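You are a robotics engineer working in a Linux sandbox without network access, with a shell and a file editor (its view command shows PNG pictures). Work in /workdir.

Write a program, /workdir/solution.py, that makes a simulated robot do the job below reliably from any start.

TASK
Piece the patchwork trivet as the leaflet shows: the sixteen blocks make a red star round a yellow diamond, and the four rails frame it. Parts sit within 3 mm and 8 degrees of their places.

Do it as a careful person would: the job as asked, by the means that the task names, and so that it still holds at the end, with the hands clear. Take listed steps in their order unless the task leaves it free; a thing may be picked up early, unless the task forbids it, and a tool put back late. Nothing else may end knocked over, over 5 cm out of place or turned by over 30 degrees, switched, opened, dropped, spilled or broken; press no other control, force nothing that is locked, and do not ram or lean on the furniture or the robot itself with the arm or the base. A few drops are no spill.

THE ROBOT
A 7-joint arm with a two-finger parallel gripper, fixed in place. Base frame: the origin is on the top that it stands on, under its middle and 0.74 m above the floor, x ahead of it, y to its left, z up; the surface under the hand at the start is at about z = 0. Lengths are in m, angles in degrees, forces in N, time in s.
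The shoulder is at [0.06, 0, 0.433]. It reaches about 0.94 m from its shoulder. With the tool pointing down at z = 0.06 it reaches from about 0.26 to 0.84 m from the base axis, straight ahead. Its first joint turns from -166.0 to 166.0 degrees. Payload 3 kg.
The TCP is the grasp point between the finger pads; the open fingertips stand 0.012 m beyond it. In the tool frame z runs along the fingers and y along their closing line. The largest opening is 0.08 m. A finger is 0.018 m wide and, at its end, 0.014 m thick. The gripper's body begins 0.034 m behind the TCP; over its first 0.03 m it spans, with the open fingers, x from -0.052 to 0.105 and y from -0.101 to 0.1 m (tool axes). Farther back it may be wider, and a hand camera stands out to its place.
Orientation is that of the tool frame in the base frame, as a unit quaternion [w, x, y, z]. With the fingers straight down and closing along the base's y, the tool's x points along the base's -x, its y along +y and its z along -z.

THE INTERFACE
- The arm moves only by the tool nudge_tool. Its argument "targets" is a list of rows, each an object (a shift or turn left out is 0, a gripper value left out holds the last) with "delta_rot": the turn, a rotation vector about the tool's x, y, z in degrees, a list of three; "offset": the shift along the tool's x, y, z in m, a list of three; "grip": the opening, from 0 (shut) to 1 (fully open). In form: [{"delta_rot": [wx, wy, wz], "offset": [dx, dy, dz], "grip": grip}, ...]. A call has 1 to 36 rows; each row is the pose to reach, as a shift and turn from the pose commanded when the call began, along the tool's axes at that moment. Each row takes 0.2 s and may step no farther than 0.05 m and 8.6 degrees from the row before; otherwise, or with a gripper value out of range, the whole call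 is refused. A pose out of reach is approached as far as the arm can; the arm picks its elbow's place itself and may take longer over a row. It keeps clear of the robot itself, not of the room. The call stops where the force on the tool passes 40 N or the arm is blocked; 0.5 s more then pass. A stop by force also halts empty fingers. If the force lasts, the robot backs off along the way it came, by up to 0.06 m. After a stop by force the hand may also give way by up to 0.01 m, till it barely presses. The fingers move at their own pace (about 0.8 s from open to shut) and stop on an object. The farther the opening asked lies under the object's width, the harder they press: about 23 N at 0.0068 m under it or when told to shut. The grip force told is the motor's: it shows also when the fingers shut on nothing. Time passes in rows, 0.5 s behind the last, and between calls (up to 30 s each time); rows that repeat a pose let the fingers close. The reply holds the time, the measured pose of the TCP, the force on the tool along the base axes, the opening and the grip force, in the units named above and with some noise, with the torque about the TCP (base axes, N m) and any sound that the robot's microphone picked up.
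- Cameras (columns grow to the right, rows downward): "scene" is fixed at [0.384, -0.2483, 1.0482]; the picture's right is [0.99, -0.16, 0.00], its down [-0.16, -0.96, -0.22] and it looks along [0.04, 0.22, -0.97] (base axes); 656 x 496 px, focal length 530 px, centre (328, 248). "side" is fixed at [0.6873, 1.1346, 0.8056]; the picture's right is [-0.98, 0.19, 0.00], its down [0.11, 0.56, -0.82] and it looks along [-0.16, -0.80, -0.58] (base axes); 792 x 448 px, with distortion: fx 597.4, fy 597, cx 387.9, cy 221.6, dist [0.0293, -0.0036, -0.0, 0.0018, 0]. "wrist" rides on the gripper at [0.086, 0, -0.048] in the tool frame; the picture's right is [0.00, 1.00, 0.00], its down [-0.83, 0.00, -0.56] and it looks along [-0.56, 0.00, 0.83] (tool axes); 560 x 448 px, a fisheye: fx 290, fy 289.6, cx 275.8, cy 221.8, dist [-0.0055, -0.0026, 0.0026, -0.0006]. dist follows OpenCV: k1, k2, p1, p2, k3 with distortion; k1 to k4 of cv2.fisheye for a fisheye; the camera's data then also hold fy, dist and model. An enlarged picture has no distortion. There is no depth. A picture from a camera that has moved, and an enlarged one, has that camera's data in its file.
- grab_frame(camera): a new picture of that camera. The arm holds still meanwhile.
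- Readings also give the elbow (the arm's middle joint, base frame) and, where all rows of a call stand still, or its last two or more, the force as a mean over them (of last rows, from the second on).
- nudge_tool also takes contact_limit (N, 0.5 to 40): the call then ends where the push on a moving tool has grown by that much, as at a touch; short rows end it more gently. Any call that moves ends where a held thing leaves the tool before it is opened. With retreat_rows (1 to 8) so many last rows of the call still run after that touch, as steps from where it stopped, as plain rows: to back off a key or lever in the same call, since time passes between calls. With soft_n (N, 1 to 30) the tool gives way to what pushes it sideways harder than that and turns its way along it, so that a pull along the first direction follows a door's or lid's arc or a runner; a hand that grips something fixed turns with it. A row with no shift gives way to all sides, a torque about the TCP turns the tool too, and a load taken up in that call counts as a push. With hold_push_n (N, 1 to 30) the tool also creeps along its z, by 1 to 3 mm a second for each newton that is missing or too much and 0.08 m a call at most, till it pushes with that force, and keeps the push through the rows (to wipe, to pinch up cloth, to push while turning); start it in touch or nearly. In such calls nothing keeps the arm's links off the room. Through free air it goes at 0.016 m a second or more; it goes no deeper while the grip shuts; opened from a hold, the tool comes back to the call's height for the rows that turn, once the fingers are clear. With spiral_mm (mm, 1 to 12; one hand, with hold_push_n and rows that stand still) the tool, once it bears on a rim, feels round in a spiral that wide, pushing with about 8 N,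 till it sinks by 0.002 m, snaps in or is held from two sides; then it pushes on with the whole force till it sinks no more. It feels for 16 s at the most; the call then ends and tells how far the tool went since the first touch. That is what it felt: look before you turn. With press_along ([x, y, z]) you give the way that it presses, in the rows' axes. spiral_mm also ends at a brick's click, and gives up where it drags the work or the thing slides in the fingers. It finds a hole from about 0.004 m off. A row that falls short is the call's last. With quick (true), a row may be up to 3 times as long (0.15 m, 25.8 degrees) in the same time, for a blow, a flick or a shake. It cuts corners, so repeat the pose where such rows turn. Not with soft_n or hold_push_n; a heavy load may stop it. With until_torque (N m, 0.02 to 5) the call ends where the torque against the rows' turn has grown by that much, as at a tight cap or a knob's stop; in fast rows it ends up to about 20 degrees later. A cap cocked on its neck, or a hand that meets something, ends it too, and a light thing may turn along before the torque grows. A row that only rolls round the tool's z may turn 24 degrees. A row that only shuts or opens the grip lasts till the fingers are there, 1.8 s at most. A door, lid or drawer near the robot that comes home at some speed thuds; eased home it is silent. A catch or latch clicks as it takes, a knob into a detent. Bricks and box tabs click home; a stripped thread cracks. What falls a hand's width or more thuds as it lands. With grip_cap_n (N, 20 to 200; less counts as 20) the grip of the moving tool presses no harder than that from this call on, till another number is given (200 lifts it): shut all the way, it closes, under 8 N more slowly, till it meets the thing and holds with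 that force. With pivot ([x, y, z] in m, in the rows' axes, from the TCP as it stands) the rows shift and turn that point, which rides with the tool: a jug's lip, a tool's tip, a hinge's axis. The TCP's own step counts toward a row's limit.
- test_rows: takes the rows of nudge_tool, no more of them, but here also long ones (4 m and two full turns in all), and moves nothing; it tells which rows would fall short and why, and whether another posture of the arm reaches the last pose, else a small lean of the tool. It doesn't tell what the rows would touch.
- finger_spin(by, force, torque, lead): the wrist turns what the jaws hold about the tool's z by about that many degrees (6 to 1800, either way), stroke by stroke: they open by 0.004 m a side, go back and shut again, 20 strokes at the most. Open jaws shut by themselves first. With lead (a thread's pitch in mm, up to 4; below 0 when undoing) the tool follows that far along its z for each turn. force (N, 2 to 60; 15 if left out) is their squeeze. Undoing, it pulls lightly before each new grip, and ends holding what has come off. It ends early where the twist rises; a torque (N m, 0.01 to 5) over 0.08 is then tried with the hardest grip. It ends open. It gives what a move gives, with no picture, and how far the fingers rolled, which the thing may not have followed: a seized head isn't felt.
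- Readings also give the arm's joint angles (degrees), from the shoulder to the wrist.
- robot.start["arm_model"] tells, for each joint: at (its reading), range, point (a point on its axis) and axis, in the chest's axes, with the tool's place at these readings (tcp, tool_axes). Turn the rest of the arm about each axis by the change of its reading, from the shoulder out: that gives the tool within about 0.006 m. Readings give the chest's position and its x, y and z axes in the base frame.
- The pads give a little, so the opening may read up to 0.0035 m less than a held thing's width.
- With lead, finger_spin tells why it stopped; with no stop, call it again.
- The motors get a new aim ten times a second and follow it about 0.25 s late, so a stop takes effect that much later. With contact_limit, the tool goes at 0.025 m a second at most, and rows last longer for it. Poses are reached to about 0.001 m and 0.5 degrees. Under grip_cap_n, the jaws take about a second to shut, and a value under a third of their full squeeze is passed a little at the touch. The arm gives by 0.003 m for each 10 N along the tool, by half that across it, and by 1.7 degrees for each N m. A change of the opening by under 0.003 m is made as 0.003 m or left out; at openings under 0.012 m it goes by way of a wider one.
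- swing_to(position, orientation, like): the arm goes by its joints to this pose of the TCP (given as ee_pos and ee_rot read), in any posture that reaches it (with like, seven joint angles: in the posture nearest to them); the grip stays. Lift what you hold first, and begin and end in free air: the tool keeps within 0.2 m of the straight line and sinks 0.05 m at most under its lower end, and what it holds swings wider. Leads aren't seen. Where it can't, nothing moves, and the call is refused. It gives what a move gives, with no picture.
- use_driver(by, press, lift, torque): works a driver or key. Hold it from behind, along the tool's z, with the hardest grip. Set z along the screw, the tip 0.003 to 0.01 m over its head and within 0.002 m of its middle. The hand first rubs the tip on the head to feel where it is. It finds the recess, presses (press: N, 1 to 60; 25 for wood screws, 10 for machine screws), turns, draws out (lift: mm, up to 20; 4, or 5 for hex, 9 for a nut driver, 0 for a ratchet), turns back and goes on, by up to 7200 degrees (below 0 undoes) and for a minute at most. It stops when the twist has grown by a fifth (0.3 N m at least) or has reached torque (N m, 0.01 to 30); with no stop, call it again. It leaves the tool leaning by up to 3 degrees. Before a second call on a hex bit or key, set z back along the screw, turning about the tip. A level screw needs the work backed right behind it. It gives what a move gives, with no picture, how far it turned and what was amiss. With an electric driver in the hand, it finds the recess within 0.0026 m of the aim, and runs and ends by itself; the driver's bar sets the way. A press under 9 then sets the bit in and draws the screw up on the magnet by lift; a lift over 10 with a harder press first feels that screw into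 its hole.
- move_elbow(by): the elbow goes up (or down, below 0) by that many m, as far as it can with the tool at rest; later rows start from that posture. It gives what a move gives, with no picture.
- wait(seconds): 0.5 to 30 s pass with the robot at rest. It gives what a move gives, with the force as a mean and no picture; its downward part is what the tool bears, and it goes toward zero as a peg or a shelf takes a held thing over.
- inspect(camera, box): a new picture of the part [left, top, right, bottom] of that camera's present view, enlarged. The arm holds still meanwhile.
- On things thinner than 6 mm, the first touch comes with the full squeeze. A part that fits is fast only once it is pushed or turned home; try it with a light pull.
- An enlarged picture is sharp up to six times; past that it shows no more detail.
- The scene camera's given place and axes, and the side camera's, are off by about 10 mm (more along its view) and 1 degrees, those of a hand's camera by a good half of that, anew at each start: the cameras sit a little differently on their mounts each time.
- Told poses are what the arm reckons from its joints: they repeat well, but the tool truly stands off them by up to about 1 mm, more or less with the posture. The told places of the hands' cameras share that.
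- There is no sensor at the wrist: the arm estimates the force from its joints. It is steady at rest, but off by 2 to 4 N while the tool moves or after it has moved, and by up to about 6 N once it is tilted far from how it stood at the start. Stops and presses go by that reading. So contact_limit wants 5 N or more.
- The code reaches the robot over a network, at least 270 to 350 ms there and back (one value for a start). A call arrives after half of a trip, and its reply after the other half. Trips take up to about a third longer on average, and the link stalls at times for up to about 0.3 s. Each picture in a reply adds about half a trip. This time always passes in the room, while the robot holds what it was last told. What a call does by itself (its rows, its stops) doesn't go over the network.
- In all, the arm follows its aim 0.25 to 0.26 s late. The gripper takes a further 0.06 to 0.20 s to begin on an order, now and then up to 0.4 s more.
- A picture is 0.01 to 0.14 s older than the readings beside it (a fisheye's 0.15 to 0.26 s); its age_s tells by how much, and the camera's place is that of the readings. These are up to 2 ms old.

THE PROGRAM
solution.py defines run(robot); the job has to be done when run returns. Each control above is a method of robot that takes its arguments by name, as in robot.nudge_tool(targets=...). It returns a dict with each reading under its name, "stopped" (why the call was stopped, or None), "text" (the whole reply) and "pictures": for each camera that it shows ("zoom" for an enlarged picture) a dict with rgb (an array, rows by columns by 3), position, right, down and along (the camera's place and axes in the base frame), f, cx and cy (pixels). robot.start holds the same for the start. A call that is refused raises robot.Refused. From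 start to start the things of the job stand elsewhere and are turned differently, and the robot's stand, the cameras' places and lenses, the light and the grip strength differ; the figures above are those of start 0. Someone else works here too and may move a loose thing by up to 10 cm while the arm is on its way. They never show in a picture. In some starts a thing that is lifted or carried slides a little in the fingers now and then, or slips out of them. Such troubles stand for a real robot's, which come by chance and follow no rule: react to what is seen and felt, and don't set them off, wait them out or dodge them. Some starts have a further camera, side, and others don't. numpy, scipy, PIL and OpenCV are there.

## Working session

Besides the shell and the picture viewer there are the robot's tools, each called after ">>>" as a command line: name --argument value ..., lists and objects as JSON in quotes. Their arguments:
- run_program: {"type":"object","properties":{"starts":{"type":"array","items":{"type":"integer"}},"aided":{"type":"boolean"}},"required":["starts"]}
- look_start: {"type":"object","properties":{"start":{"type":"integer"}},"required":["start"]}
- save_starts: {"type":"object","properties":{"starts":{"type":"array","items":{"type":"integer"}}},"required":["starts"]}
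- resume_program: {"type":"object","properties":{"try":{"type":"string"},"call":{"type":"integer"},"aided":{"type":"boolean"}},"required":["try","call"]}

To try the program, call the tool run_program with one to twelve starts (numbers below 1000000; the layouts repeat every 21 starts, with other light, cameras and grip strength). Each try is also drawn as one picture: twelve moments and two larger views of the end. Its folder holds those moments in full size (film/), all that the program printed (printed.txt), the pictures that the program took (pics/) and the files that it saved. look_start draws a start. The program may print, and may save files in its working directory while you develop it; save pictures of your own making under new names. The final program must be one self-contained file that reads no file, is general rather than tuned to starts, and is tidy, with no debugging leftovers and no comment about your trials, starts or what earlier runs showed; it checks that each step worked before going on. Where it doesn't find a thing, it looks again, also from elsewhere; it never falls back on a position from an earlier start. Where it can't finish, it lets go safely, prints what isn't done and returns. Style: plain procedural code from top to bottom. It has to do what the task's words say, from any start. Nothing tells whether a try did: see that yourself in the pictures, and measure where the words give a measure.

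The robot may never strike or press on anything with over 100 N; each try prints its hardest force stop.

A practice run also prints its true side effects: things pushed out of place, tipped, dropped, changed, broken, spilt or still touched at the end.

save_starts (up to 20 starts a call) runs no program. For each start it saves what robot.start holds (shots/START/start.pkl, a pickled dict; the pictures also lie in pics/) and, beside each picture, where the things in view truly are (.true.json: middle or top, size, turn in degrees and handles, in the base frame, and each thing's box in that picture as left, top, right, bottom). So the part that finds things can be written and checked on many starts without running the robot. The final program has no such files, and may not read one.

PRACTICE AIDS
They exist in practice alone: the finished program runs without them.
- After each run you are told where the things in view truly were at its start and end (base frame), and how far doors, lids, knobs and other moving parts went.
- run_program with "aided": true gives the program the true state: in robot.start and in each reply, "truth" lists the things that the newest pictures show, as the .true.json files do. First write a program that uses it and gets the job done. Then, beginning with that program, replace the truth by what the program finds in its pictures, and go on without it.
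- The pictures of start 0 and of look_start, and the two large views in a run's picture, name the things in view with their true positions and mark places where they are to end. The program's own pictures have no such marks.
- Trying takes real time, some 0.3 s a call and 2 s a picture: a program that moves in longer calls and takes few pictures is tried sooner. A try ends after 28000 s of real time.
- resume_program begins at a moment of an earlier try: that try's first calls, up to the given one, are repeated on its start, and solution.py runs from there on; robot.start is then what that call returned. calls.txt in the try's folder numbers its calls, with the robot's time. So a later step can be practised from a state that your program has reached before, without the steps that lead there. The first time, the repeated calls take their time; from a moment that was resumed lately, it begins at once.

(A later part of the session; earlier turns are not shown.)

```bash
        depth = board[2, 3] + seat["at"][2, 3] - tip_height(hand)
        ways.append([raised(hand, height) for height in (0.036, 0.019, depth + 0.0008)])
    return np.array(ways)


def rate_seating(seat, board, grasps):
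    load = carry_all(inverse(grasps), part_points(seat["kind"], np.eye(4)))
    return rate_ways(seating_ways(seat, board, grasps), grip_widths(seat["kind"], grasps) + 0.006, load, board=board)


def seating_costs(seat, board):
    """The fine grasps, each with what it costs to seat the part with it."""
    grasps, costs = fine_grasps(seat["kind"])
    costs = costs + rate_seating(seat, board, grasps.reshape(-1, 4, 4))[0].reshape(costs.shape)
    if len(like_turns(seat["kind"])) > 1:
        costs[:] = costs.min(0)
    return grasps.reshape(-1, 4, 4), costs.ravel()


def slide_board(shift):
    """Press on the board's middle with the shut fingers and draw it along the table."""
    inner = [seat["at"][:3, 3] for seat in S["seats"] if seat["filled"] and seat["kind"] == "blue"]
    point = carry(S["board"], np.mean(inner, axis=0) if inner else (0, 0, 0))
    set_grip(0)
    hands = np.array([hand_pose(point + (0, 0, TIP + 0.001), yaw_of(S["board"]) + turn) for turn in range(0, 360, 90)])
    awkward, joints = rate_ways(np.stack([raised(hands, 0.045), hands, raised(pose(shift) @ hands, 0.02)], 1), 0)
    best = awkward.argmin()
    if not np.isfinite(awkward[best]):
        raise RuntimeError("the board cannot be slid")
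    travel(raised(hands[best], 0.045), joints[best])
    feel(raised(hands[best], 0.006), step=0.005)
    if touch_down(point[2] - 0.005) is not None:
        rows = rows_through([pose(shift) @ S["hand"]], 0.004)
        note(S["robot"].nudge_tool(targets=[{"offset": [0, 0, 0]}] * 6 + rows + rows[-1:] * 4, hold_push_n=20))
        S["board"] = pose(shift) @ S["board"]
    move(raised(S["hand"], 0.05))
    find_board_again()


def make_room(seat, cost_now):
    """Slide the board a little if that gives the hand room at the seat; it stays within 45 mm of where it stood."""
    rim = box_points((-BOARD_HALF, -BOARD_HALF, 0), (BOARD_HALF, BOARD_HALF, 0), 0.01)
    best = cost_now - 1, None
    for length, angle in itertools.product((0.02, 0.032, 0.043), range(0, 360, 30)):
        shift = carry(S["home"] @ spin(angle), (length, 0, 0)) - S["board"][:3, 3]
        board = pose(shift) @ S["board"]
        points = carry(board, rim)
        if min(low_distance(points, loose_boxes()).min(), tall_distance(points).min() + 0.003, stand_distance(points).min()) < 0.002:
            continue
        new = np.abs(carry(inverse(S["home"]), points)[:, :2]).max(1) > BOARD_HALF + 0.012
        in_the_way = (S["heights"][map_cell(points[new])] > 0.006).sum()
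        cost = seating_costs(seat, board)[1].min() + 15 * np.linalg.norm(shift) + min(in_the_way / 8, 3)
        best = min(best, (cost, shift), key=lambda option: option[0])
    if best[1] is not None:
        slide_board(best[1])


# ---------------------------------------------------------------- choosing a part

def easiest(parts, grasps, costs, limit):
    """The part that is easiest to take, if any costs less than the limit."""
    best = None
    for part in parts:
        plan = plan_pick(part, grasps, costs)
        if plan and plan["cost"] < limit:
            best, limit = part, plan["cost"] - 0.3
        if limit < 1:
            break
    return best


def clear_the_way():
    """Move a part that lies on the board, or one by the robot's stand that the growing trivet would wall in."""
    for part in sorted(S["parts"], key=lambda part: radius_of(part["at"][:3, 3])):
        cramped = radius_of(part["at"][:3, 3]) < 0.2 and part.get("tries", 0) < 2
        if cramped:
            part["tries"] = part.get("tries", 0) + 1
            grasps, costs = fine_grasps(part["kind"])
            cramped = not easiest([part], grasps.reshape(-1, 4, 4), costs.ravel(), 3)
        if (cramped or over_board(part["kind"], part["at"])) and move_out(part):
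            return True
    return False


def fetch(seat):
    """Take a part for the seat. One that cannot be taken suitably is first moved to where it can."""
    kind = seat["kind"]
    grasps, costs = seating_costs(seat, S["board"])
    if costs.min() > 3 and seat.setdefault("slides", 0) < 2:
        seat["slides"] += 1
        make_room(seat, costs.min())
        grasps, costs = seating_costs(seat, S["board"])
    if not np.isfinite(costs.min()):
        raise RuntimeError("the hand has no room at the seat")
    if not count_loose(kind, "blank"):
        search_everywhere(kind)
    parts = sorted((part for part in S["parts"] if part["kind"] == kind), key=lambda part: apart(part["at"], S["board"]))
    costs = np.where(costs < costs.min() + 2.6, costs - costs.min(), np.inf)
    part = easiest(parts, grasps, costs, 5)
    if part:
        pick(part, grasps, costs)
        return
    parts += [part for part in S["parts"] if part["kind"] == "blank"]
    crowd = [other for other in S["parts"] if any(0 < apart(other["at"], part["at"]) < 0.08 for part in parts)]
    if not any(move_out(part) for part in parts + crowd):
        for part in parts:
            forget(part)
        raise RuntimeError("no such part can be reached" if parts else "no such part is to be seen")


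# ---------------------------------------------------------------- seating a part

def plan_seating(seat):
    """The best way to seat the part as it is held, and the joint angles at its start; None if there is none."""
    grasps = np.array([spin(turn) @ inverse(S["held"]["at"]) for turn in like_turns(seat["kind"])])
    awkward, joints = rate_seating(seat, S["board"], grasps)
    best = (awkward + np.abs(joints - S["joints"]).max(1) / 300).argmin()
    return (seating_ways(seat, S["board"], grasps)[best], joints[best]) if np.isfinite(awkward[best]) else None


def settle_at(hand):
    """Move to the pose and correct what is left over."""
    for attempt in range(4):
        stopped = move(hand)
        if stopped:
            raise RuntimeError(stopped)
        if apart(S["hand"], hand) < 0.0005 and abs(wrap(yaw_of(S["hand"]) - yaw_of(hand))) < 0.3:
            return


def lower_onto_seat(seat):
    """Carry the part over its seat, measure both from there and let it down. Returns whether it got there."""
    looked, misses = False, 0
    for attempt in range(10):
        plan = plan_seating(seat)
        if plan is None:
            return False
        (hover, low, deepest), joints = plan
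        if not nearly_at(hover):
            travel(hover, joints)
            looked = False
        if not looked:
            if not held_as_taken():
                return False
            looked = board_is_there(look())
            if not looked:
                find_board_again()
            continue
        settle_at(low)
        stopped = feel(raised(S["hand"], deepest[2, 3] - S["hand"][2, 3]), 8, 0.003)
        if not holding() or not stopped or S["hand"][2, 3] < deepest[2, 3] + 0.001:
            return True
        move(hover)
        looked, misses = False, misses + 1
        if misses == 2:
            break
    return False


def press_home(seat):
    """Press on the part with the shut fingers; the height of the touch tells whether it is seated.

    One that has caught on its peg or on a neighbour is rubbed round until it drops.
    """
    top = S["level"] + seat["at"][2, 3]
    set_grip(0)
    feel(raised(S["hand"], top + 0.005 - tip_height(S["hand"])), step=0.005)
    height = touch_down(top - 0.004, 9)
    if height is not None and top + 0.0015 < height < top + 0.009:
        note(S["robot"].nudge_tool(targets=[{"offset": [0, 0, 0]}] * 5, hold_push_n=10, spiral_mm=5,
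                                   press_along=(-S["hand"][2, :3]).tolist()))
        move(raised(S["hand"], 0.005))
        height = touch_down(top - 0.004, 9)
    move(raised(S["hand"], 0.05))
    return height is not None and abs(height - top) < 0.0015


def let_go(seat):
    """Let the part drop home. Returns whether it sits there."""
    kind = seat["kind"]
    set_grip(2 * half_size(kind)[1] + 0.007)
    S["held"] = None
    move(raised(S["hand"], 0.018))
    if not press_home(seat):
        return False
    if kind == "rail":
        at = S["board"] @ seat["at"]
        T, share, _ = fit_part(look(at[:3, 3], 0.13), kind, at, (0.004, 0.002, 0.0015), (0.002, 0.002, 0.002, 0.5, 3, 1))
        return share > 0.4 and tilt_of(T) < 2.5
    return True


def recover():
    """After trouble: get the hand up, and look for a part that it has lost."""
    note(S["robot"].wait(seconds=0.5))
    lost = S["held"] if not holding() else None
    if lost:
        S["held"] = None
    where = S["hand"][:3, 3].copy()
    if room_along([S["joints"], S["joints"]]) < 0 or where[2] < 0.06:
        move(raised(S["hand"], 0.03))
    if lost:
        search_near(where, lost["kind"])


def try_to_fill(seat):
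    """One step towards filling the seat. Returns whether its part now sits there."""
    if S["held"]:
        held_as_taken()
        set_aside()
    if clear_the_way():
        return False
    fetch(seat)
    if not S["held"]:
        return False
    if not lower_onto_seat(seat):
        set_aside()
        return False
    if let_go(seat):
        return True
    find_board_again()
    search_near((S["board"] @ seat["at"])[:3, 3], seat["kind"])
    return False


def fill(seat):
    """Bring a part to the seat, trying again after whatever goes wrong."""
    troubles, recovered = 0, True
    for attempt in range(24):
        try:
            if not recovered:
                recovered = True
                recover()
            seat["filled"] = try_to_fill(seat)
        except (RuntimeError, S["robot"].Refused) as trouble:
            print(f"Trouble with a {seat['kind']} part: {trouble}")
            troubles, recovered = troubles + 1, False
        if seat["filled"] or troubles > 5:
            break
    S["shunned"].clear()


# ---------------------------------------------------------------- the job

def shows_part(view, seat):
    at = S["board"] @ seat["at"]
    if seat["kind"] == "rail":
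        colour = colour_at(view, at, np.array([(x, 0, 0) for x in np.linspace(-0.06, 0.06, 9)]))
        return colour is not None and ratio(colour, 0, 1) > 0.03
    kind, seen = name_block(view, at)
    return kind == seat["kind"] and np.allclose(seen, at)


def check_trivet():
    """Look the trivet over, and feel where the pictures leave a doubt. A seat that fails counts as empty again."""
    doubtful, yaw = [seat for seat in S["seats"] if seat["filled"]], None
    for attempt in range(3):
        view = view_from_above(S["board"][:3, 3], 0.24, 0.16, yaw)
        if view is None or not board_is_there(view):
            find_board_again()
            continue
        doubtful, yaw = [seat for seat in doubtful if not shows_part(view, seat)], yaw_of(view["hand"])
        if not doubtful:
            return
    for seat in doubtful:
        above = carry(S["board"] @ seat["at"], (0, 0, 0.04))
        if go_to_best([hand_pose(above, yaw_of(S["board"]) + turn) for turn in range(0, 360, 90)], 0):
            seat["filled"] = press_home(seat)


def piece_trivet():
    survey()
    for attempt in range(3):
        for seat in S["seats"]:
            blocks_missing = any(not other["filled"] and other["kind"] != "rail" for other in S["seats"])
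            if not seat["filled"] and not (seat["kind"] == "rail" and blocks_missing):
                fill(seat)
        if S["held"] and holding():
            set_aside()
        check_trivet()
        if all(seat["filled"] for seat in S["seats"]):
            return


def withdraw():
    """Put down whatever is still held, and take the hand up."""
    if S["held"] and holding():
        feel(raised(S["hand"], 0.003 - tip_height(S["hand"])), step=0.004)
        release()
    move(raised(S["hand"], max(0.0, 0.14 - S["hand"][2, 3])))


def run(robot):
    begin(robot)
    try:
        piece_trivet()
    except (RuntimeError, robot.Refused) as trouble:
        print(f"Giving up: {trouble}")
    withdraw()
    missing = [f"{number} ({seat['kind']})" for number, seat in enumerate(S["seats"], 1) if not seat["filled"]]
    print("Not done: no part at seats " + ", ".join(missing) if missing else "The trivet is pieced.")
EOF
python - <<'EOF'
def edit(path,*pairs):
    s=open(path).read()
    for a,b in pairs:
        assert s.count(a)==1,(path,a,s.count(a))
        s=s.replace(a,b)
    open(path,'w').write(s)
edit('/workdir/src/f_arm.py',('''    note(S["robot"].nudge_tool(targets=[{"grip"''','''    return note(S["robot"].nudge_tool(targets=[{"grip"'''))
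edit('/workdir/src/g_survey.py',("def search_near(point, kind):","def search_near(point, *kinds):"),
('''until a part of this kind or an upside-down block turns up''','''until a part of these kinds or an upside-down block turns up'''),
('''before = count_loose(kind, "blank")''','''before = count_loose(*kinds, "blank")'''),
('''0.24 if kind == "rail" else 0.17''','''0.24 if "rail" in kinds else 0.17'''),
('''if count_loose(kind, "blank") > before''','''if count_loose(*kinds, "blank") > before'''))
edit('/workdir/dev/shim.py',
("_wrap('check_held', None, lambda r, v: (r, 'v%d' % v['n'], _g(S['held']['at'])))","_wrap('held_as_taken', lambda: _g(S['held']['at']), lambda r: (bool(r), 'v%d' % (len(_LOG) - 1), _g(S['held']['at'])))\n_wrap('close_on', None, lambda r, p, plan: (r, _p(p['at'])))\n_wrap('turn_over', lambda: '')\n_wrap('move_out', lambda p: (p['kind'], _p(p['at'])))"),
("_wrap('set_aside', lambda: _p(S['hand']), lambda r: _p(S['parts'][-1]['at']))","_wrap('set_aside', lambda *a: _p(S['hand']), lambda r, *a: (_p(S['hand']), S['parts'][-1]['kind'], _p(S['parts'][-1]['at'])))"),
("_wrap('search_near', lambda p, k: (k, np.array(p) * 1000), lambda r, *a: ('v%d' % (len(_LOG) - 1), _parts()))","_wrap('search_near', lambda p, *k: (k, np.array(p) * 1000), lambda r, p, *a: ('v%d' % (len(_LOG) - 1), [q['kind'] + _p(q['at']) for q in S['parts'] if apart(q['at'], pose(p)) < .13 and 'eye' in q][::-1][:3]))"),
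(", round(p['doubt'], 5)))",", '%.2f' % p['doubt']))"),
("round(S['level'], 4)","'%.4f' % S['level']"))
EOF
./build.sh shim; cat > dev/t26.py <<'EOF'
exec(open('dev/lib.py').read())
start(0); S.update(pickle.load(open('runs/015_start0/S.pkl','rb'))); V=views_of('015_start0')
for n in (20,21,22,25,26,27,32,35,36,37,41,43,44,45,46):
    v=load(V[n]); pt=V[n]['args'][0]; t=time.time()
    print(n,' '.join(p['kind']+_p(p['at']) for p in find_parts(v,pt,.2) if p['kind'] in('blank','cream')),'%.1f'%(time.time()-t))
EOF
python dev/t26.py; sed -i "s/if st%21==0 or 1//" dev/t15.py; python dev/t15.py | cut -c1-220
```

```text
20 cream(567.8 181.3 21.6 y48.1 t0.7) 0.2
21 cream(641.2 130.1 22.0 y49.5 t0.2) cream(739.8 248.5 22.0 y43.5 t0.2) cream(538.2 284.7 22.0 y84.5 t1.2) 0.2
22 cream(740.7 248.7 22.0 y44.4 t0.5) cream(641.9 130.3 21.0 y49.7 t0.3) 0.1
25 blank(457.2 157.6 28.7 y54.4 t10.3) cream(538.4 284.7 22.0 y84.5 t0.6) 0.1
26 blank(455.9 159.4 31.1 y56.4 t5.4) cream(537.8 284.8 21.9 y84.4 t0.5) 0.1
27 blank(458.0 157.0 29.1 y55.2 t9.5) cream(538.8 284.8 22.0 y84.4 t0.2) 0.1
32 blank(457.6 157.0 23.2 y55.5 t2.3) 0.1
35 blank(433.9 -57.3 27.0 y54.1 t4.6) 0.1
36 cream(438.1 -194.6 20.6 y49.9 t15.2) blank(432.1 -52.9 36.7 y50.8 t11.2) 0.2
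37 blank(432.3 -52.3 35.1 y53.5 t8.6) cream(438.0 -194.5 20.3 y50.3 t14.4) 0.2
41 cream(437.7 -195.2 20.4 y49.9 t14.8) cream(542.9 148.4 21.5 y-134.9 t0.1) blank(421.7 -16.1 34.3 y53.0 t6.6) 0.2
43  0.1
44 cream(537.6 284.8 22.0 y84.4 t1.4) 0.1
45  0.1
46 cream(539.1 284.5 21.0 y84.3 t0.7) 0.1
0 (420.5 42.6 11.1 y-127.6 t0.0) 3.3 6.2 {'red': 8, 'blue': 4, 'cream': 4, 'rail': 4}
  err [ 0.2 -1.  -0.4] [2.  2.1 2.5] ['(155.3 -285.0 23.8 y-45.2 t0.0)', '(191.3 -249.0 23.6 y-45.2 t0.0)', '(226.8 -213.1 23.4 y-45.1 t0.0)', '(263.0 -176.8 22.8 y-45.0 t0.0)']
7 (416.3 -55.5 11.0 y-132.4 t0.0) 3.2 6.5 {'red': 8, 'blue': 4, 'cream': 4, 'rail': 4}
  err [ 0.3 -0.7 -0.9] [1.4 2.5 2.3] ['(109.6 -311.9 22.7 y-40.8 t0.0)', '(143.4 -273.7 22.4 y-41.3 t0.0)', '(233.0 -211.5 22.4 y-38.6 t0.0)', '(177.3 -235.4 22.7 y-41.7 t0.0)']
20 (313.2 313.5 11.0 y-84.3 t0.0) 3.1 6.3 {'red': 8, 'blue': 4, 'cream': 4, 'rail': 4}
  err [ 2.2 -0.4 -0.7] [3.2 1.  1.6] ['(342.1 -112.9 21.4 y-5.6 t0.0)', '(283.2 -43.1 22.2 y179.5 t0.0)', '(283.6 58.4 21.8 y-0.7 t0.0)', '(283.5 7.7 22.2 y179.5 t0.0)']
14 (403.5 -20.0 11.0 y-135.2 t0.0) 3.2 5.5 {'red': 8, 'blue': 4, 'cream': 4, 'rail': 4}
  err [ 0.7  0.8 -0.5] [1.8 2.2 1.9] ['(103.4 -308.7 23.8 y-45.1 t0.0)', '(138.8 -272.5 23.1 y-45.2 t0.0)', '(174.7 -236.2 23.4 y-45.2 t0.0)', '(210.0 -200.3 22.9 y-45.1 t0.0)']
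4 (536.3 49.4 11.0 y-132.1 t0.0) 3.0 5.2 {'red': 8, 'blue': 4, 'cream': 4, 'rail': 4}
  err [-0.2  2.3 -1.6] [1.4 4.4 2.7] ['(322.2 -101.6 22.1 y-42.8 t0.0)', '(217.5 -214.1 22.7 y-43.0 t0.0)', '(287.2 -139.0 22.7 y-42.9 t0.0)', '(252.3 -176.5 22.5 y-42.9 t0.0)']
```

```bash
cd /workdir && wc -l src/*.py dev/shim.py && cat build.sh && cat src/a_head.py src/b_cam.py
```

```text
  140 src/a_head.py
  196 src/b_cam.py
  119 src/c_board.py
  103 src/d_map.py
  204 src/e_parts.py
  306 src/f_arm.py
  188 src/g_survey.py
  286 src/h_job.py
  307 src/i_seat.py
   74 dev/shim.py
 1923 total
#!/bin/bash
cd /workdir; cat src/[a-z]_*.py > solution.py
for n in "$@"; do cat dev/$n.py >> solution.py; done
python -m pyflakes solution.py 2>/dev/null; python -c "import ast;ast.parse(open('solution.py').read())"
"""Piece the patchwork trivet: sixteen blocks row by row, then the four rails.

Everything is measured with the hand camera. Poses are 4x4 matrices in the base frame.
"""
import itertools

import cv2
import numpy as np
from scipy import ndimage
from scipy.optimize import least_squares
from scipy.spatial.transform import Rotation

# The kit, in metres. A part's frame is at the middle of its top face, z up; the
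# coloured corner of a block (red or blue) lies towards (+x, +y). A block that lies
# upside down shows bare wood with a hole, and its kind is "blank".
BOARD_HALF, BOARD_THICK = 0.1148, 0.011
PITCH = 0.046
BLOCK_HALF, BLOCK_THICK, PAINT_HALF, SOCKET_RADIUS = 0.0225, 0.014, 0.0217, 0.0045
RAIL_HALF, RAIL_THICK = (0.103, 0.011), 0.014
RAIL_SEAT, HOLE_X, HOLE_RADIUS = (-0.0112, 0.1037), 0.075, 0.0035
MAT_THICK = 0.008
SHORT_PEG, TALL_PEG = (0.0042, 0.0062, 0.002), (0.0037, 0.0162, 0.0015)  # radius, height, chamfer

# The robot.
SHOULDER = np.array([0.06, 0.0, 0.433])
TIP, FULL_OPEN = 0.012, 0.08
CAMERA_AT, CAMERA_LEAN = (0.086, 0.0, -0.048), 34.2
HAND_BOXES = (((-0.021, -0.102, -0.11), (0.021, 0.102, -0.035)), ((0.075, -0.015, -0.087), (0.108, 0.015, -0.047)),
              ((0.03, -0.007, -0.095), (0.07, 0.007, -0.066)), ((-0.053, -0.025, -0.085), (-0.027, 0.025, -0.045)))
PLATE = (-0.2, -0.135, 0.074), (0.155, 0.215, 0.103)  # the arm stands on it, and it overhangs the table
COLUMN_RADIUS, PEDESTAL_RADIUS = 0.075, 0.115

S = {}  # what is known so far: the latest readings, the parts, the map


# ---------------------------------------------------------------- geometry

def pose(at=(0, 0, 0), turn=(0, 0, 0)):
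    """A pose from a place and a rotation vector in degrees."""
    T = np.eye(4)
    T[:3, :3] = Rotation.from_rotvec(np.array(turn, float), degrees=True).as_matrix()
    T[:3, 3] = at
    return T


def spin(degrees):
    return pose(turn=(0, 0, degrees))


def inverse(T):
    return np.linalg.inv(T)


def raised(T, height):
    return pose((0, 0, height)) @ T


def carry(T, points):
    return np.asarray(points) @ T[:3, :3].T + T[:3, 3]


def carry_all(poses, points):
    """Points (P, 3) or (N, P, 3) carried by each of N poses."""
    return points @ poses[:, :3, :3].transpose(0, 2, 1) + poses[:, None, :3, 3]


def rotation_of(T):
    return Rotation.from_matrix(T[:3, :3]).as_rotvec(degrees=True)


def yaw_of(T):
    return np.degrees(np.arctan2(T[..., 1, 0], T[..., 0, 0]))


def tilt_of(T):
    return np.degrees(np.arccos(min(1.0, abs(T[2, 2]))))


def wrap(angle, period=360):
    return (angle + period / 2) % period - period / 2


def apart(A, B):
    """Level distance between two poses."""
    return np.linalg.norm(A[:2, 3] - B[:2, 3])


def azimuth(point):
    return np.degrees(np.arctan2(point[..., 1] - SHOULDER[1], point[..., 0] - SHOULDER[0]))


def radius_of(point):
    return np.linalg.norm(point[..., :2] - SHOULDER[:2], axis=-1)


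def hand_pose(at, yaw, lean=0.0):
    """Fingers down, the camera's side towards yaw, leaning about the closing line."""
    return pose(at, (0, 0, yaw)) @ pose(turn=(180, 0, 0)) @ pose(turn=(0, lean, 0))


def polar(radius, angle, z):
    return SHOULDER[0] + radius * np.cos(np.radians(angle)), radius * np.sin(np.radians(angle)), z


def camera_on_hand():
    return pose(CAMERA_AT, (0, -CAMERA_LEAN, 0)) @ spin(90)


def levelled(T, z):
    return pose((T[0, 3], T[1, 3], z), (0, 0, yaw_of(T)))


def like_turns(kind):
    """The turns after which a part looks the same."""
    return {"cream": (0, 90, 180, 270), "rail": (0, 180)}.get(kind, (0,))


def half_size(kind):
    """Half length, half width and thickness of a part."""
    return (*RAIL_HALF, RAIL_THICK) if kind == "rail" else (BLOCK_HALF, BLOCK_HALF, BLOCK_THICK)


def box_of(kind, T):
    hx, hy, thick = half_size(kind)
    return T, np.array([-hx, -hy, -thick]), np.array([hx, hy, 0.0])


def box_points(low, high, step):
    """Points on a box's surface."""
    ticks = [np.linspace(a, b, int(np.ceil((b - a) / step - 1e-6)) + 1) for a, b in zip(low, high)]
    grid = np.stack(np.meshgrid(*ticks), -1).reshape(-1, 3)
    return grid[(np.isclose(grid, low) | np.isclose(grid, high)).any(1)]


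def box_distance(points, T, low, high):
    local = (points - T[:3, 3]) @ T[:3, :3]
    gap = np.maximum(low - local, local - high)
    return np.linalg.norm(np.maximum(gap, 0), axis=-1) + np.minimum(gap.max(-1), 0)


# ---------------------------------------------------------------- pictures

def make_view(picture, opening):
    told = np.eye(4)
    u, _, vt = np.linalg.svd(np.column_stack([picture[k] for k in ("right", "down", "along")]))
    told[:3, :3], told[:3, 3] = u @ vt, picture["position"]
    return {"rgb": np.ascontiguousarray(picture["rgb"]), "told": told, "opening": opening,
            "hand": told @ inverse(camera_on_hand()),
            "focal": np.array([picture["f"], picture.get("fy", picture["f"])]),
            "centre": np.array([picture["cx"], picture["cy"]]) - 0.5,
            "dist": picture["dist"] if picture.get("model") == "fisheye" else None}


def camera_of(view):
    """Where the camera truly was: its told pose, corrected by the measured mounting."""
    return view["told"] @ S["mount"]


def project(view, points):
    c = carry(inverse(camera_of(view)), points)
    if view["dist"] is None:
        scale = 1 / np.maximum(c[..., 2], 1e-6)
    else:
        r = np.hypot(c[..., 0], c[..., 1]) + 1e-12
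        t = np.arctan2(r, c[..., 2])
        k, t2 = view["dist"], np.minimum(t * t, 2.0)
        scale = t * (1 + t2 * (k[0] + t2 * (k[1] + t2 * (k[2] + t2 * k[3])))) / r
    return c[..., :2] * scale[..., None] * view["focal"] + view["centre"]


def finger_boxes(hand, opening):
    boxes = []
    for side in (-1, 1):
        for y0, y1, z0, z1 in ((0, 0.015, -0.009, TIP), (0.008, 0.024, -0.02, -0.004), (0.016, 0.034, -0.04, -0.014)):
            ys = sorted((side * (opening / 2 + y0), side * (opening / 2 + y1)))
            boxes.append((hand, np.array([-0.0095, ys[0], z0]), np.array([0.0095, ys[1], z1])))
    return boxes


def hidden(eye, points, boxes, margin):
    """Which points have one of the boxes between them and the eye."""
    out = np.zeros(points.shape[:-1], bool)
    for T, low, high in boxes:
        back = inverse(T)
        start = carry(back, eye)
        way = carry(back, points) - start
        way[np.abs(way) < 1e-9] = 1e-9
        a, b = (low - margin - start) / way, (high + margin - start) / way
        enter, leave = np.minimum(a, b).max(-1), np.maximum(a, b).min(-1)
        out |= (enter < leave) & (enter < 1) & (leave > 0)
    return out


def usable_pixels(view):
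    """The part of a picture that shows the room: not the hand, nor the lens's dark rim."""
    if "usable" not in view:
        rows, columns = view["rgb"].shape[:2]
        mask = np.zeros((rows, columns), np.uint8)
        mask[2:-2, 2:-2] = 1
        body = (view["hand"], np.array([-0.03, -0.1, -0.09]), np.array([0.03, 0.1, -0.033]))
        grid = np.stack(np.meshgrid([0, 1], np.linspace(0, 1, 9), [0, 1]), -1).reshape(-1, 3)
        for T, low, high in finger_boxes(view["hand"], view["opening"]) + [body]:
            margin = 0.001 if S.get("calibrated") else 0.007
            outline = project(view, carry(T, low - margin + grid * (high - low + 2 * margin)))
            cv2.fillConvexPoly(mask, cv2.convexHull(np.clip(outline, -2e4, 2e4).astype(np.int32)), 0)
        if view["dist"] is not None:
            v, u = np.ogrid[:rows, :columns]
            mask[np.hypot(u - view["centre"][0], v - view["centre"][1]) > 1.06 * view["focal"][0]] = 0
        view["usable"] = mask
    return view["usable"]


def sample(image, uv, how=cv2.INTER_LINEAR):
    uv = np.asarray(uv, np.float32)
    return cv2.remap(image, uv.reshape(-1, uv.shape[-2], 2), None, how)


def plan_view(view, T, half, step):
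    """The picture laid flat on the xy plane of T (columns along x, rows along y), and where it is valid."""
    n = int(round(half / step / 4))
    ticks = (np.arange(2 * n + 1) - n) * 4 * step
    x, y = np.meshgrid(ticks, ticks)
    coarse = project(view, carry(T, np.stack([x, y, 0 * x], -1))).astype(np.float32)
    fine = np.arange(8 * n + 1, dtype=np.float32) / 4
    uv = cv2.remap(np.clip(coarse, -1e4, 1e4), *np.meshgrid(fine, fine), cv2.INTER_LINEAR)
    shrink = step * view["focal"][0] / np.linalg.norm(camera_of(view)[:3, 3] - T[:3, 3])
    rgb = cv2.GaussianBlur(view["rgb"], (0, 0), shrink / 2) if shrink > 1.5 else view["rgb"]
    return sample(rgb, uv), sample(usable_pixels(view), uv, cv2.INTER_NEAREST) > 0


def plan_point(T, image, step, pixel):
    middle = (image.shape[0] - 1) / 2
    return carry(T, [(pixel[0] - middle) * step, (pixel[1] - middle) * step, 0.0])


def ratio(rgb, a, b):
    """How far channel a exceeds channel b, whatever the brightness."""
    rgb = np.asarray(rgb, np.float32)
    return (rgb[..., a] - rgb[..., b]) / (rgb[..., a] + rgb[..., b] + 12)


def colours_of(view):
    """The picture, weighted so that paint stands out against bare wood."""
    return view["rgb"].astype(np.float32) * np.float32([0.6, 0.8, 1.2])


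def lightness(rgb):
    return np.log(rgb[..., 0] + np.float32(12))


def is_green(rgb):
    return (ratio(rgb, 1, 0) > 0.06) & (ratio(rgb, 1, 2) > -0.03)


# ---------------------------------------------------------------- fitting a model's edges to a picture

def segment(a, b, inward, count, trim=0.1):
    """Points along a straight edge, each with its direction and the way into the plain side."""
    t = np.linspace(trim, 1 - trim, count)[:, None]
    a, b = np.array(a, float), np.array(b, float)
    return np.stack(np.broadcast_arrays(a + t * (b - a), (b - a) / np.linalg.norm(b - a), np.array(inward, float)), 1)


def circle(x, radius):
    """Points round a hole on the x axis, in the same form."""
    angles = np.linspace(0, 2 * np.pi, 16, endpoint=False)
    out = np.column_stack([np.cos(angles), np.sin(angles), 0 * angles])
    return np.stack([out * radius + (x, 0, 0), np.cross(out, (0, 0, 1)), out], 1)


def turned(edges, degrees):
    return edges @ spin(degrees)[:3, :3].T


def measure_edges(view, T, edges, feature, floor, reach, boxes):
    """Walk from the plain side across each edge and find the first clear change of colour."""
    points = carry(T, edges[:, 0])
    uv = project(view, points)
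    along = project(view, points + 1e-4 * edges[:, 1] @ T[:3, :3].T) - uv
    inward = project(view, points + 1e-4 * edges[:, 2] @ T[:3, :3].T) - uv
    along /= np.linalg.norm(along, axis=1, keepdims=True) + 1e-12
    normal = along[:, ::-1] * (1, -1)
    stretch = (normal * inward).sum(1) / 1e-4
    normal *= -np.sign(stretch)[:, None]
    span = np.clip(np.abs(stretch) * reach, 3.5, 45)
    t = np.arange(-np.ceil(span.max()) - 1, np.ceil(span.max()) + 1.1, 0.5)
    lines = uv[:, None] + normal[:, None] * t[:, None]
    inside = np.abs(t) <= span[:, None]
    profile = sum(sample(feature, lines + along[:, None] * k).reshape(len(uv), len(t), -1) for k in (-2, -1, 0, 1, 2)) / 5
    slope = ndimage.gaussian_filter1d(profile, 1.5, axis=1, order=1) * 2
    slope = (np.linalg.norm(slope, axis=2) if slope.shape[2] > 1 else -slope[..., 0]) * inside
    peaks = (slope >= np.roll(slope, 1, 1)) & (slope > np.roll(slope, -1, 1))
    peaks &= slope > np.maximum(floor, 0.35 * slope.max(1, keepdims=True))
    k = np.clip(peaks.argmax(1), 1, len(t) - 2)
    a, b, c = (slope[np.arange(len(uv)), k + d] for d in (-1, 0, 1))
    offset = t[k] + 0.25 * (a - c) / np.minimum(a - 2 * b + c, -1e-9)
    seen = (sample(usable_pixels(view), lines, cv2.INTER_NEAREST) > 0) | ~inside
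    seen = seen.all(1) & ~hidden(camera_of(view)[:3, 3], points, boxes, 0.0007)
    return seen, peaks.any(1), uv + normal * offset[:, None], normal


def fit_edges(view, T, model, reaches, spread, boxes=()):
    """Refine pose T so that the model's edges meet the picture's.

    model(T) lists (edges, feature image, weakest slope); spread is how far T may be off
    (x, y, z, then turns). Returns the pose, the share of the visible edge points that fit,
    and the uncertainty that is left.
    """
    first, spread, change = T, np.array(spread, float), np.zeros(6)
    share, doubt = 0.0, spread
    for reach in reaches:
        groups = [(e[:, 0], *measure_edges(view, T, e, f, floor, reach, boxes)) for e, f, floor in model(T)]
        points, seen, found, goal, normal = (np.concatenate(column) for column in zip(*groups))
        use = seen & found
        if use.sum() < 12:
            return first, 0.0, spread
        points, goal, normal = points[use], goal[use], normal[use]
        pixel = np.median(np.linalg.norm(carry(T, points) - camera_of(view)[:3, 3], axis=1)) / view["focal"][0]
        tolerance = max(0.5, 0.00008 / pixel)

        def misfit(x):
            moved = first @ pose(x[:3] * spread[:3], x[3:] * spread[3:])
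            return ((project(view, carry(moved, points)) - goal) * normal).sum(1)

        for softness in np.geomspace(max(tolerance, reach / pixel / 2), tolerance, 5):
            error = misfit(change)
            slopes = np.column_stack([misfit(change + 1e-3 * d) - error for d in np.eye(6)]) / 1e-3
            weight = 1 / (1 + (error / softness) ** 2) ** 2 / softness ** 2
            stiffness = slopes.T @ (slopes * weight[:, None]) + np.eye(6)
            change = change - np.linalg.solve(stiffness, slopes.T @ (weight * error) + change)
        T = first @ pose(change[:3] * spread[:3], change[3:] * spread[3:])
        share = (np.abs(misfit(change)) < 2.5 * tolerance).sum() / seen.sum()
        doubt = np.sqrt(np.diag(np.linalg.inv(stiffness))) * spread
    return T, share, doubt
```

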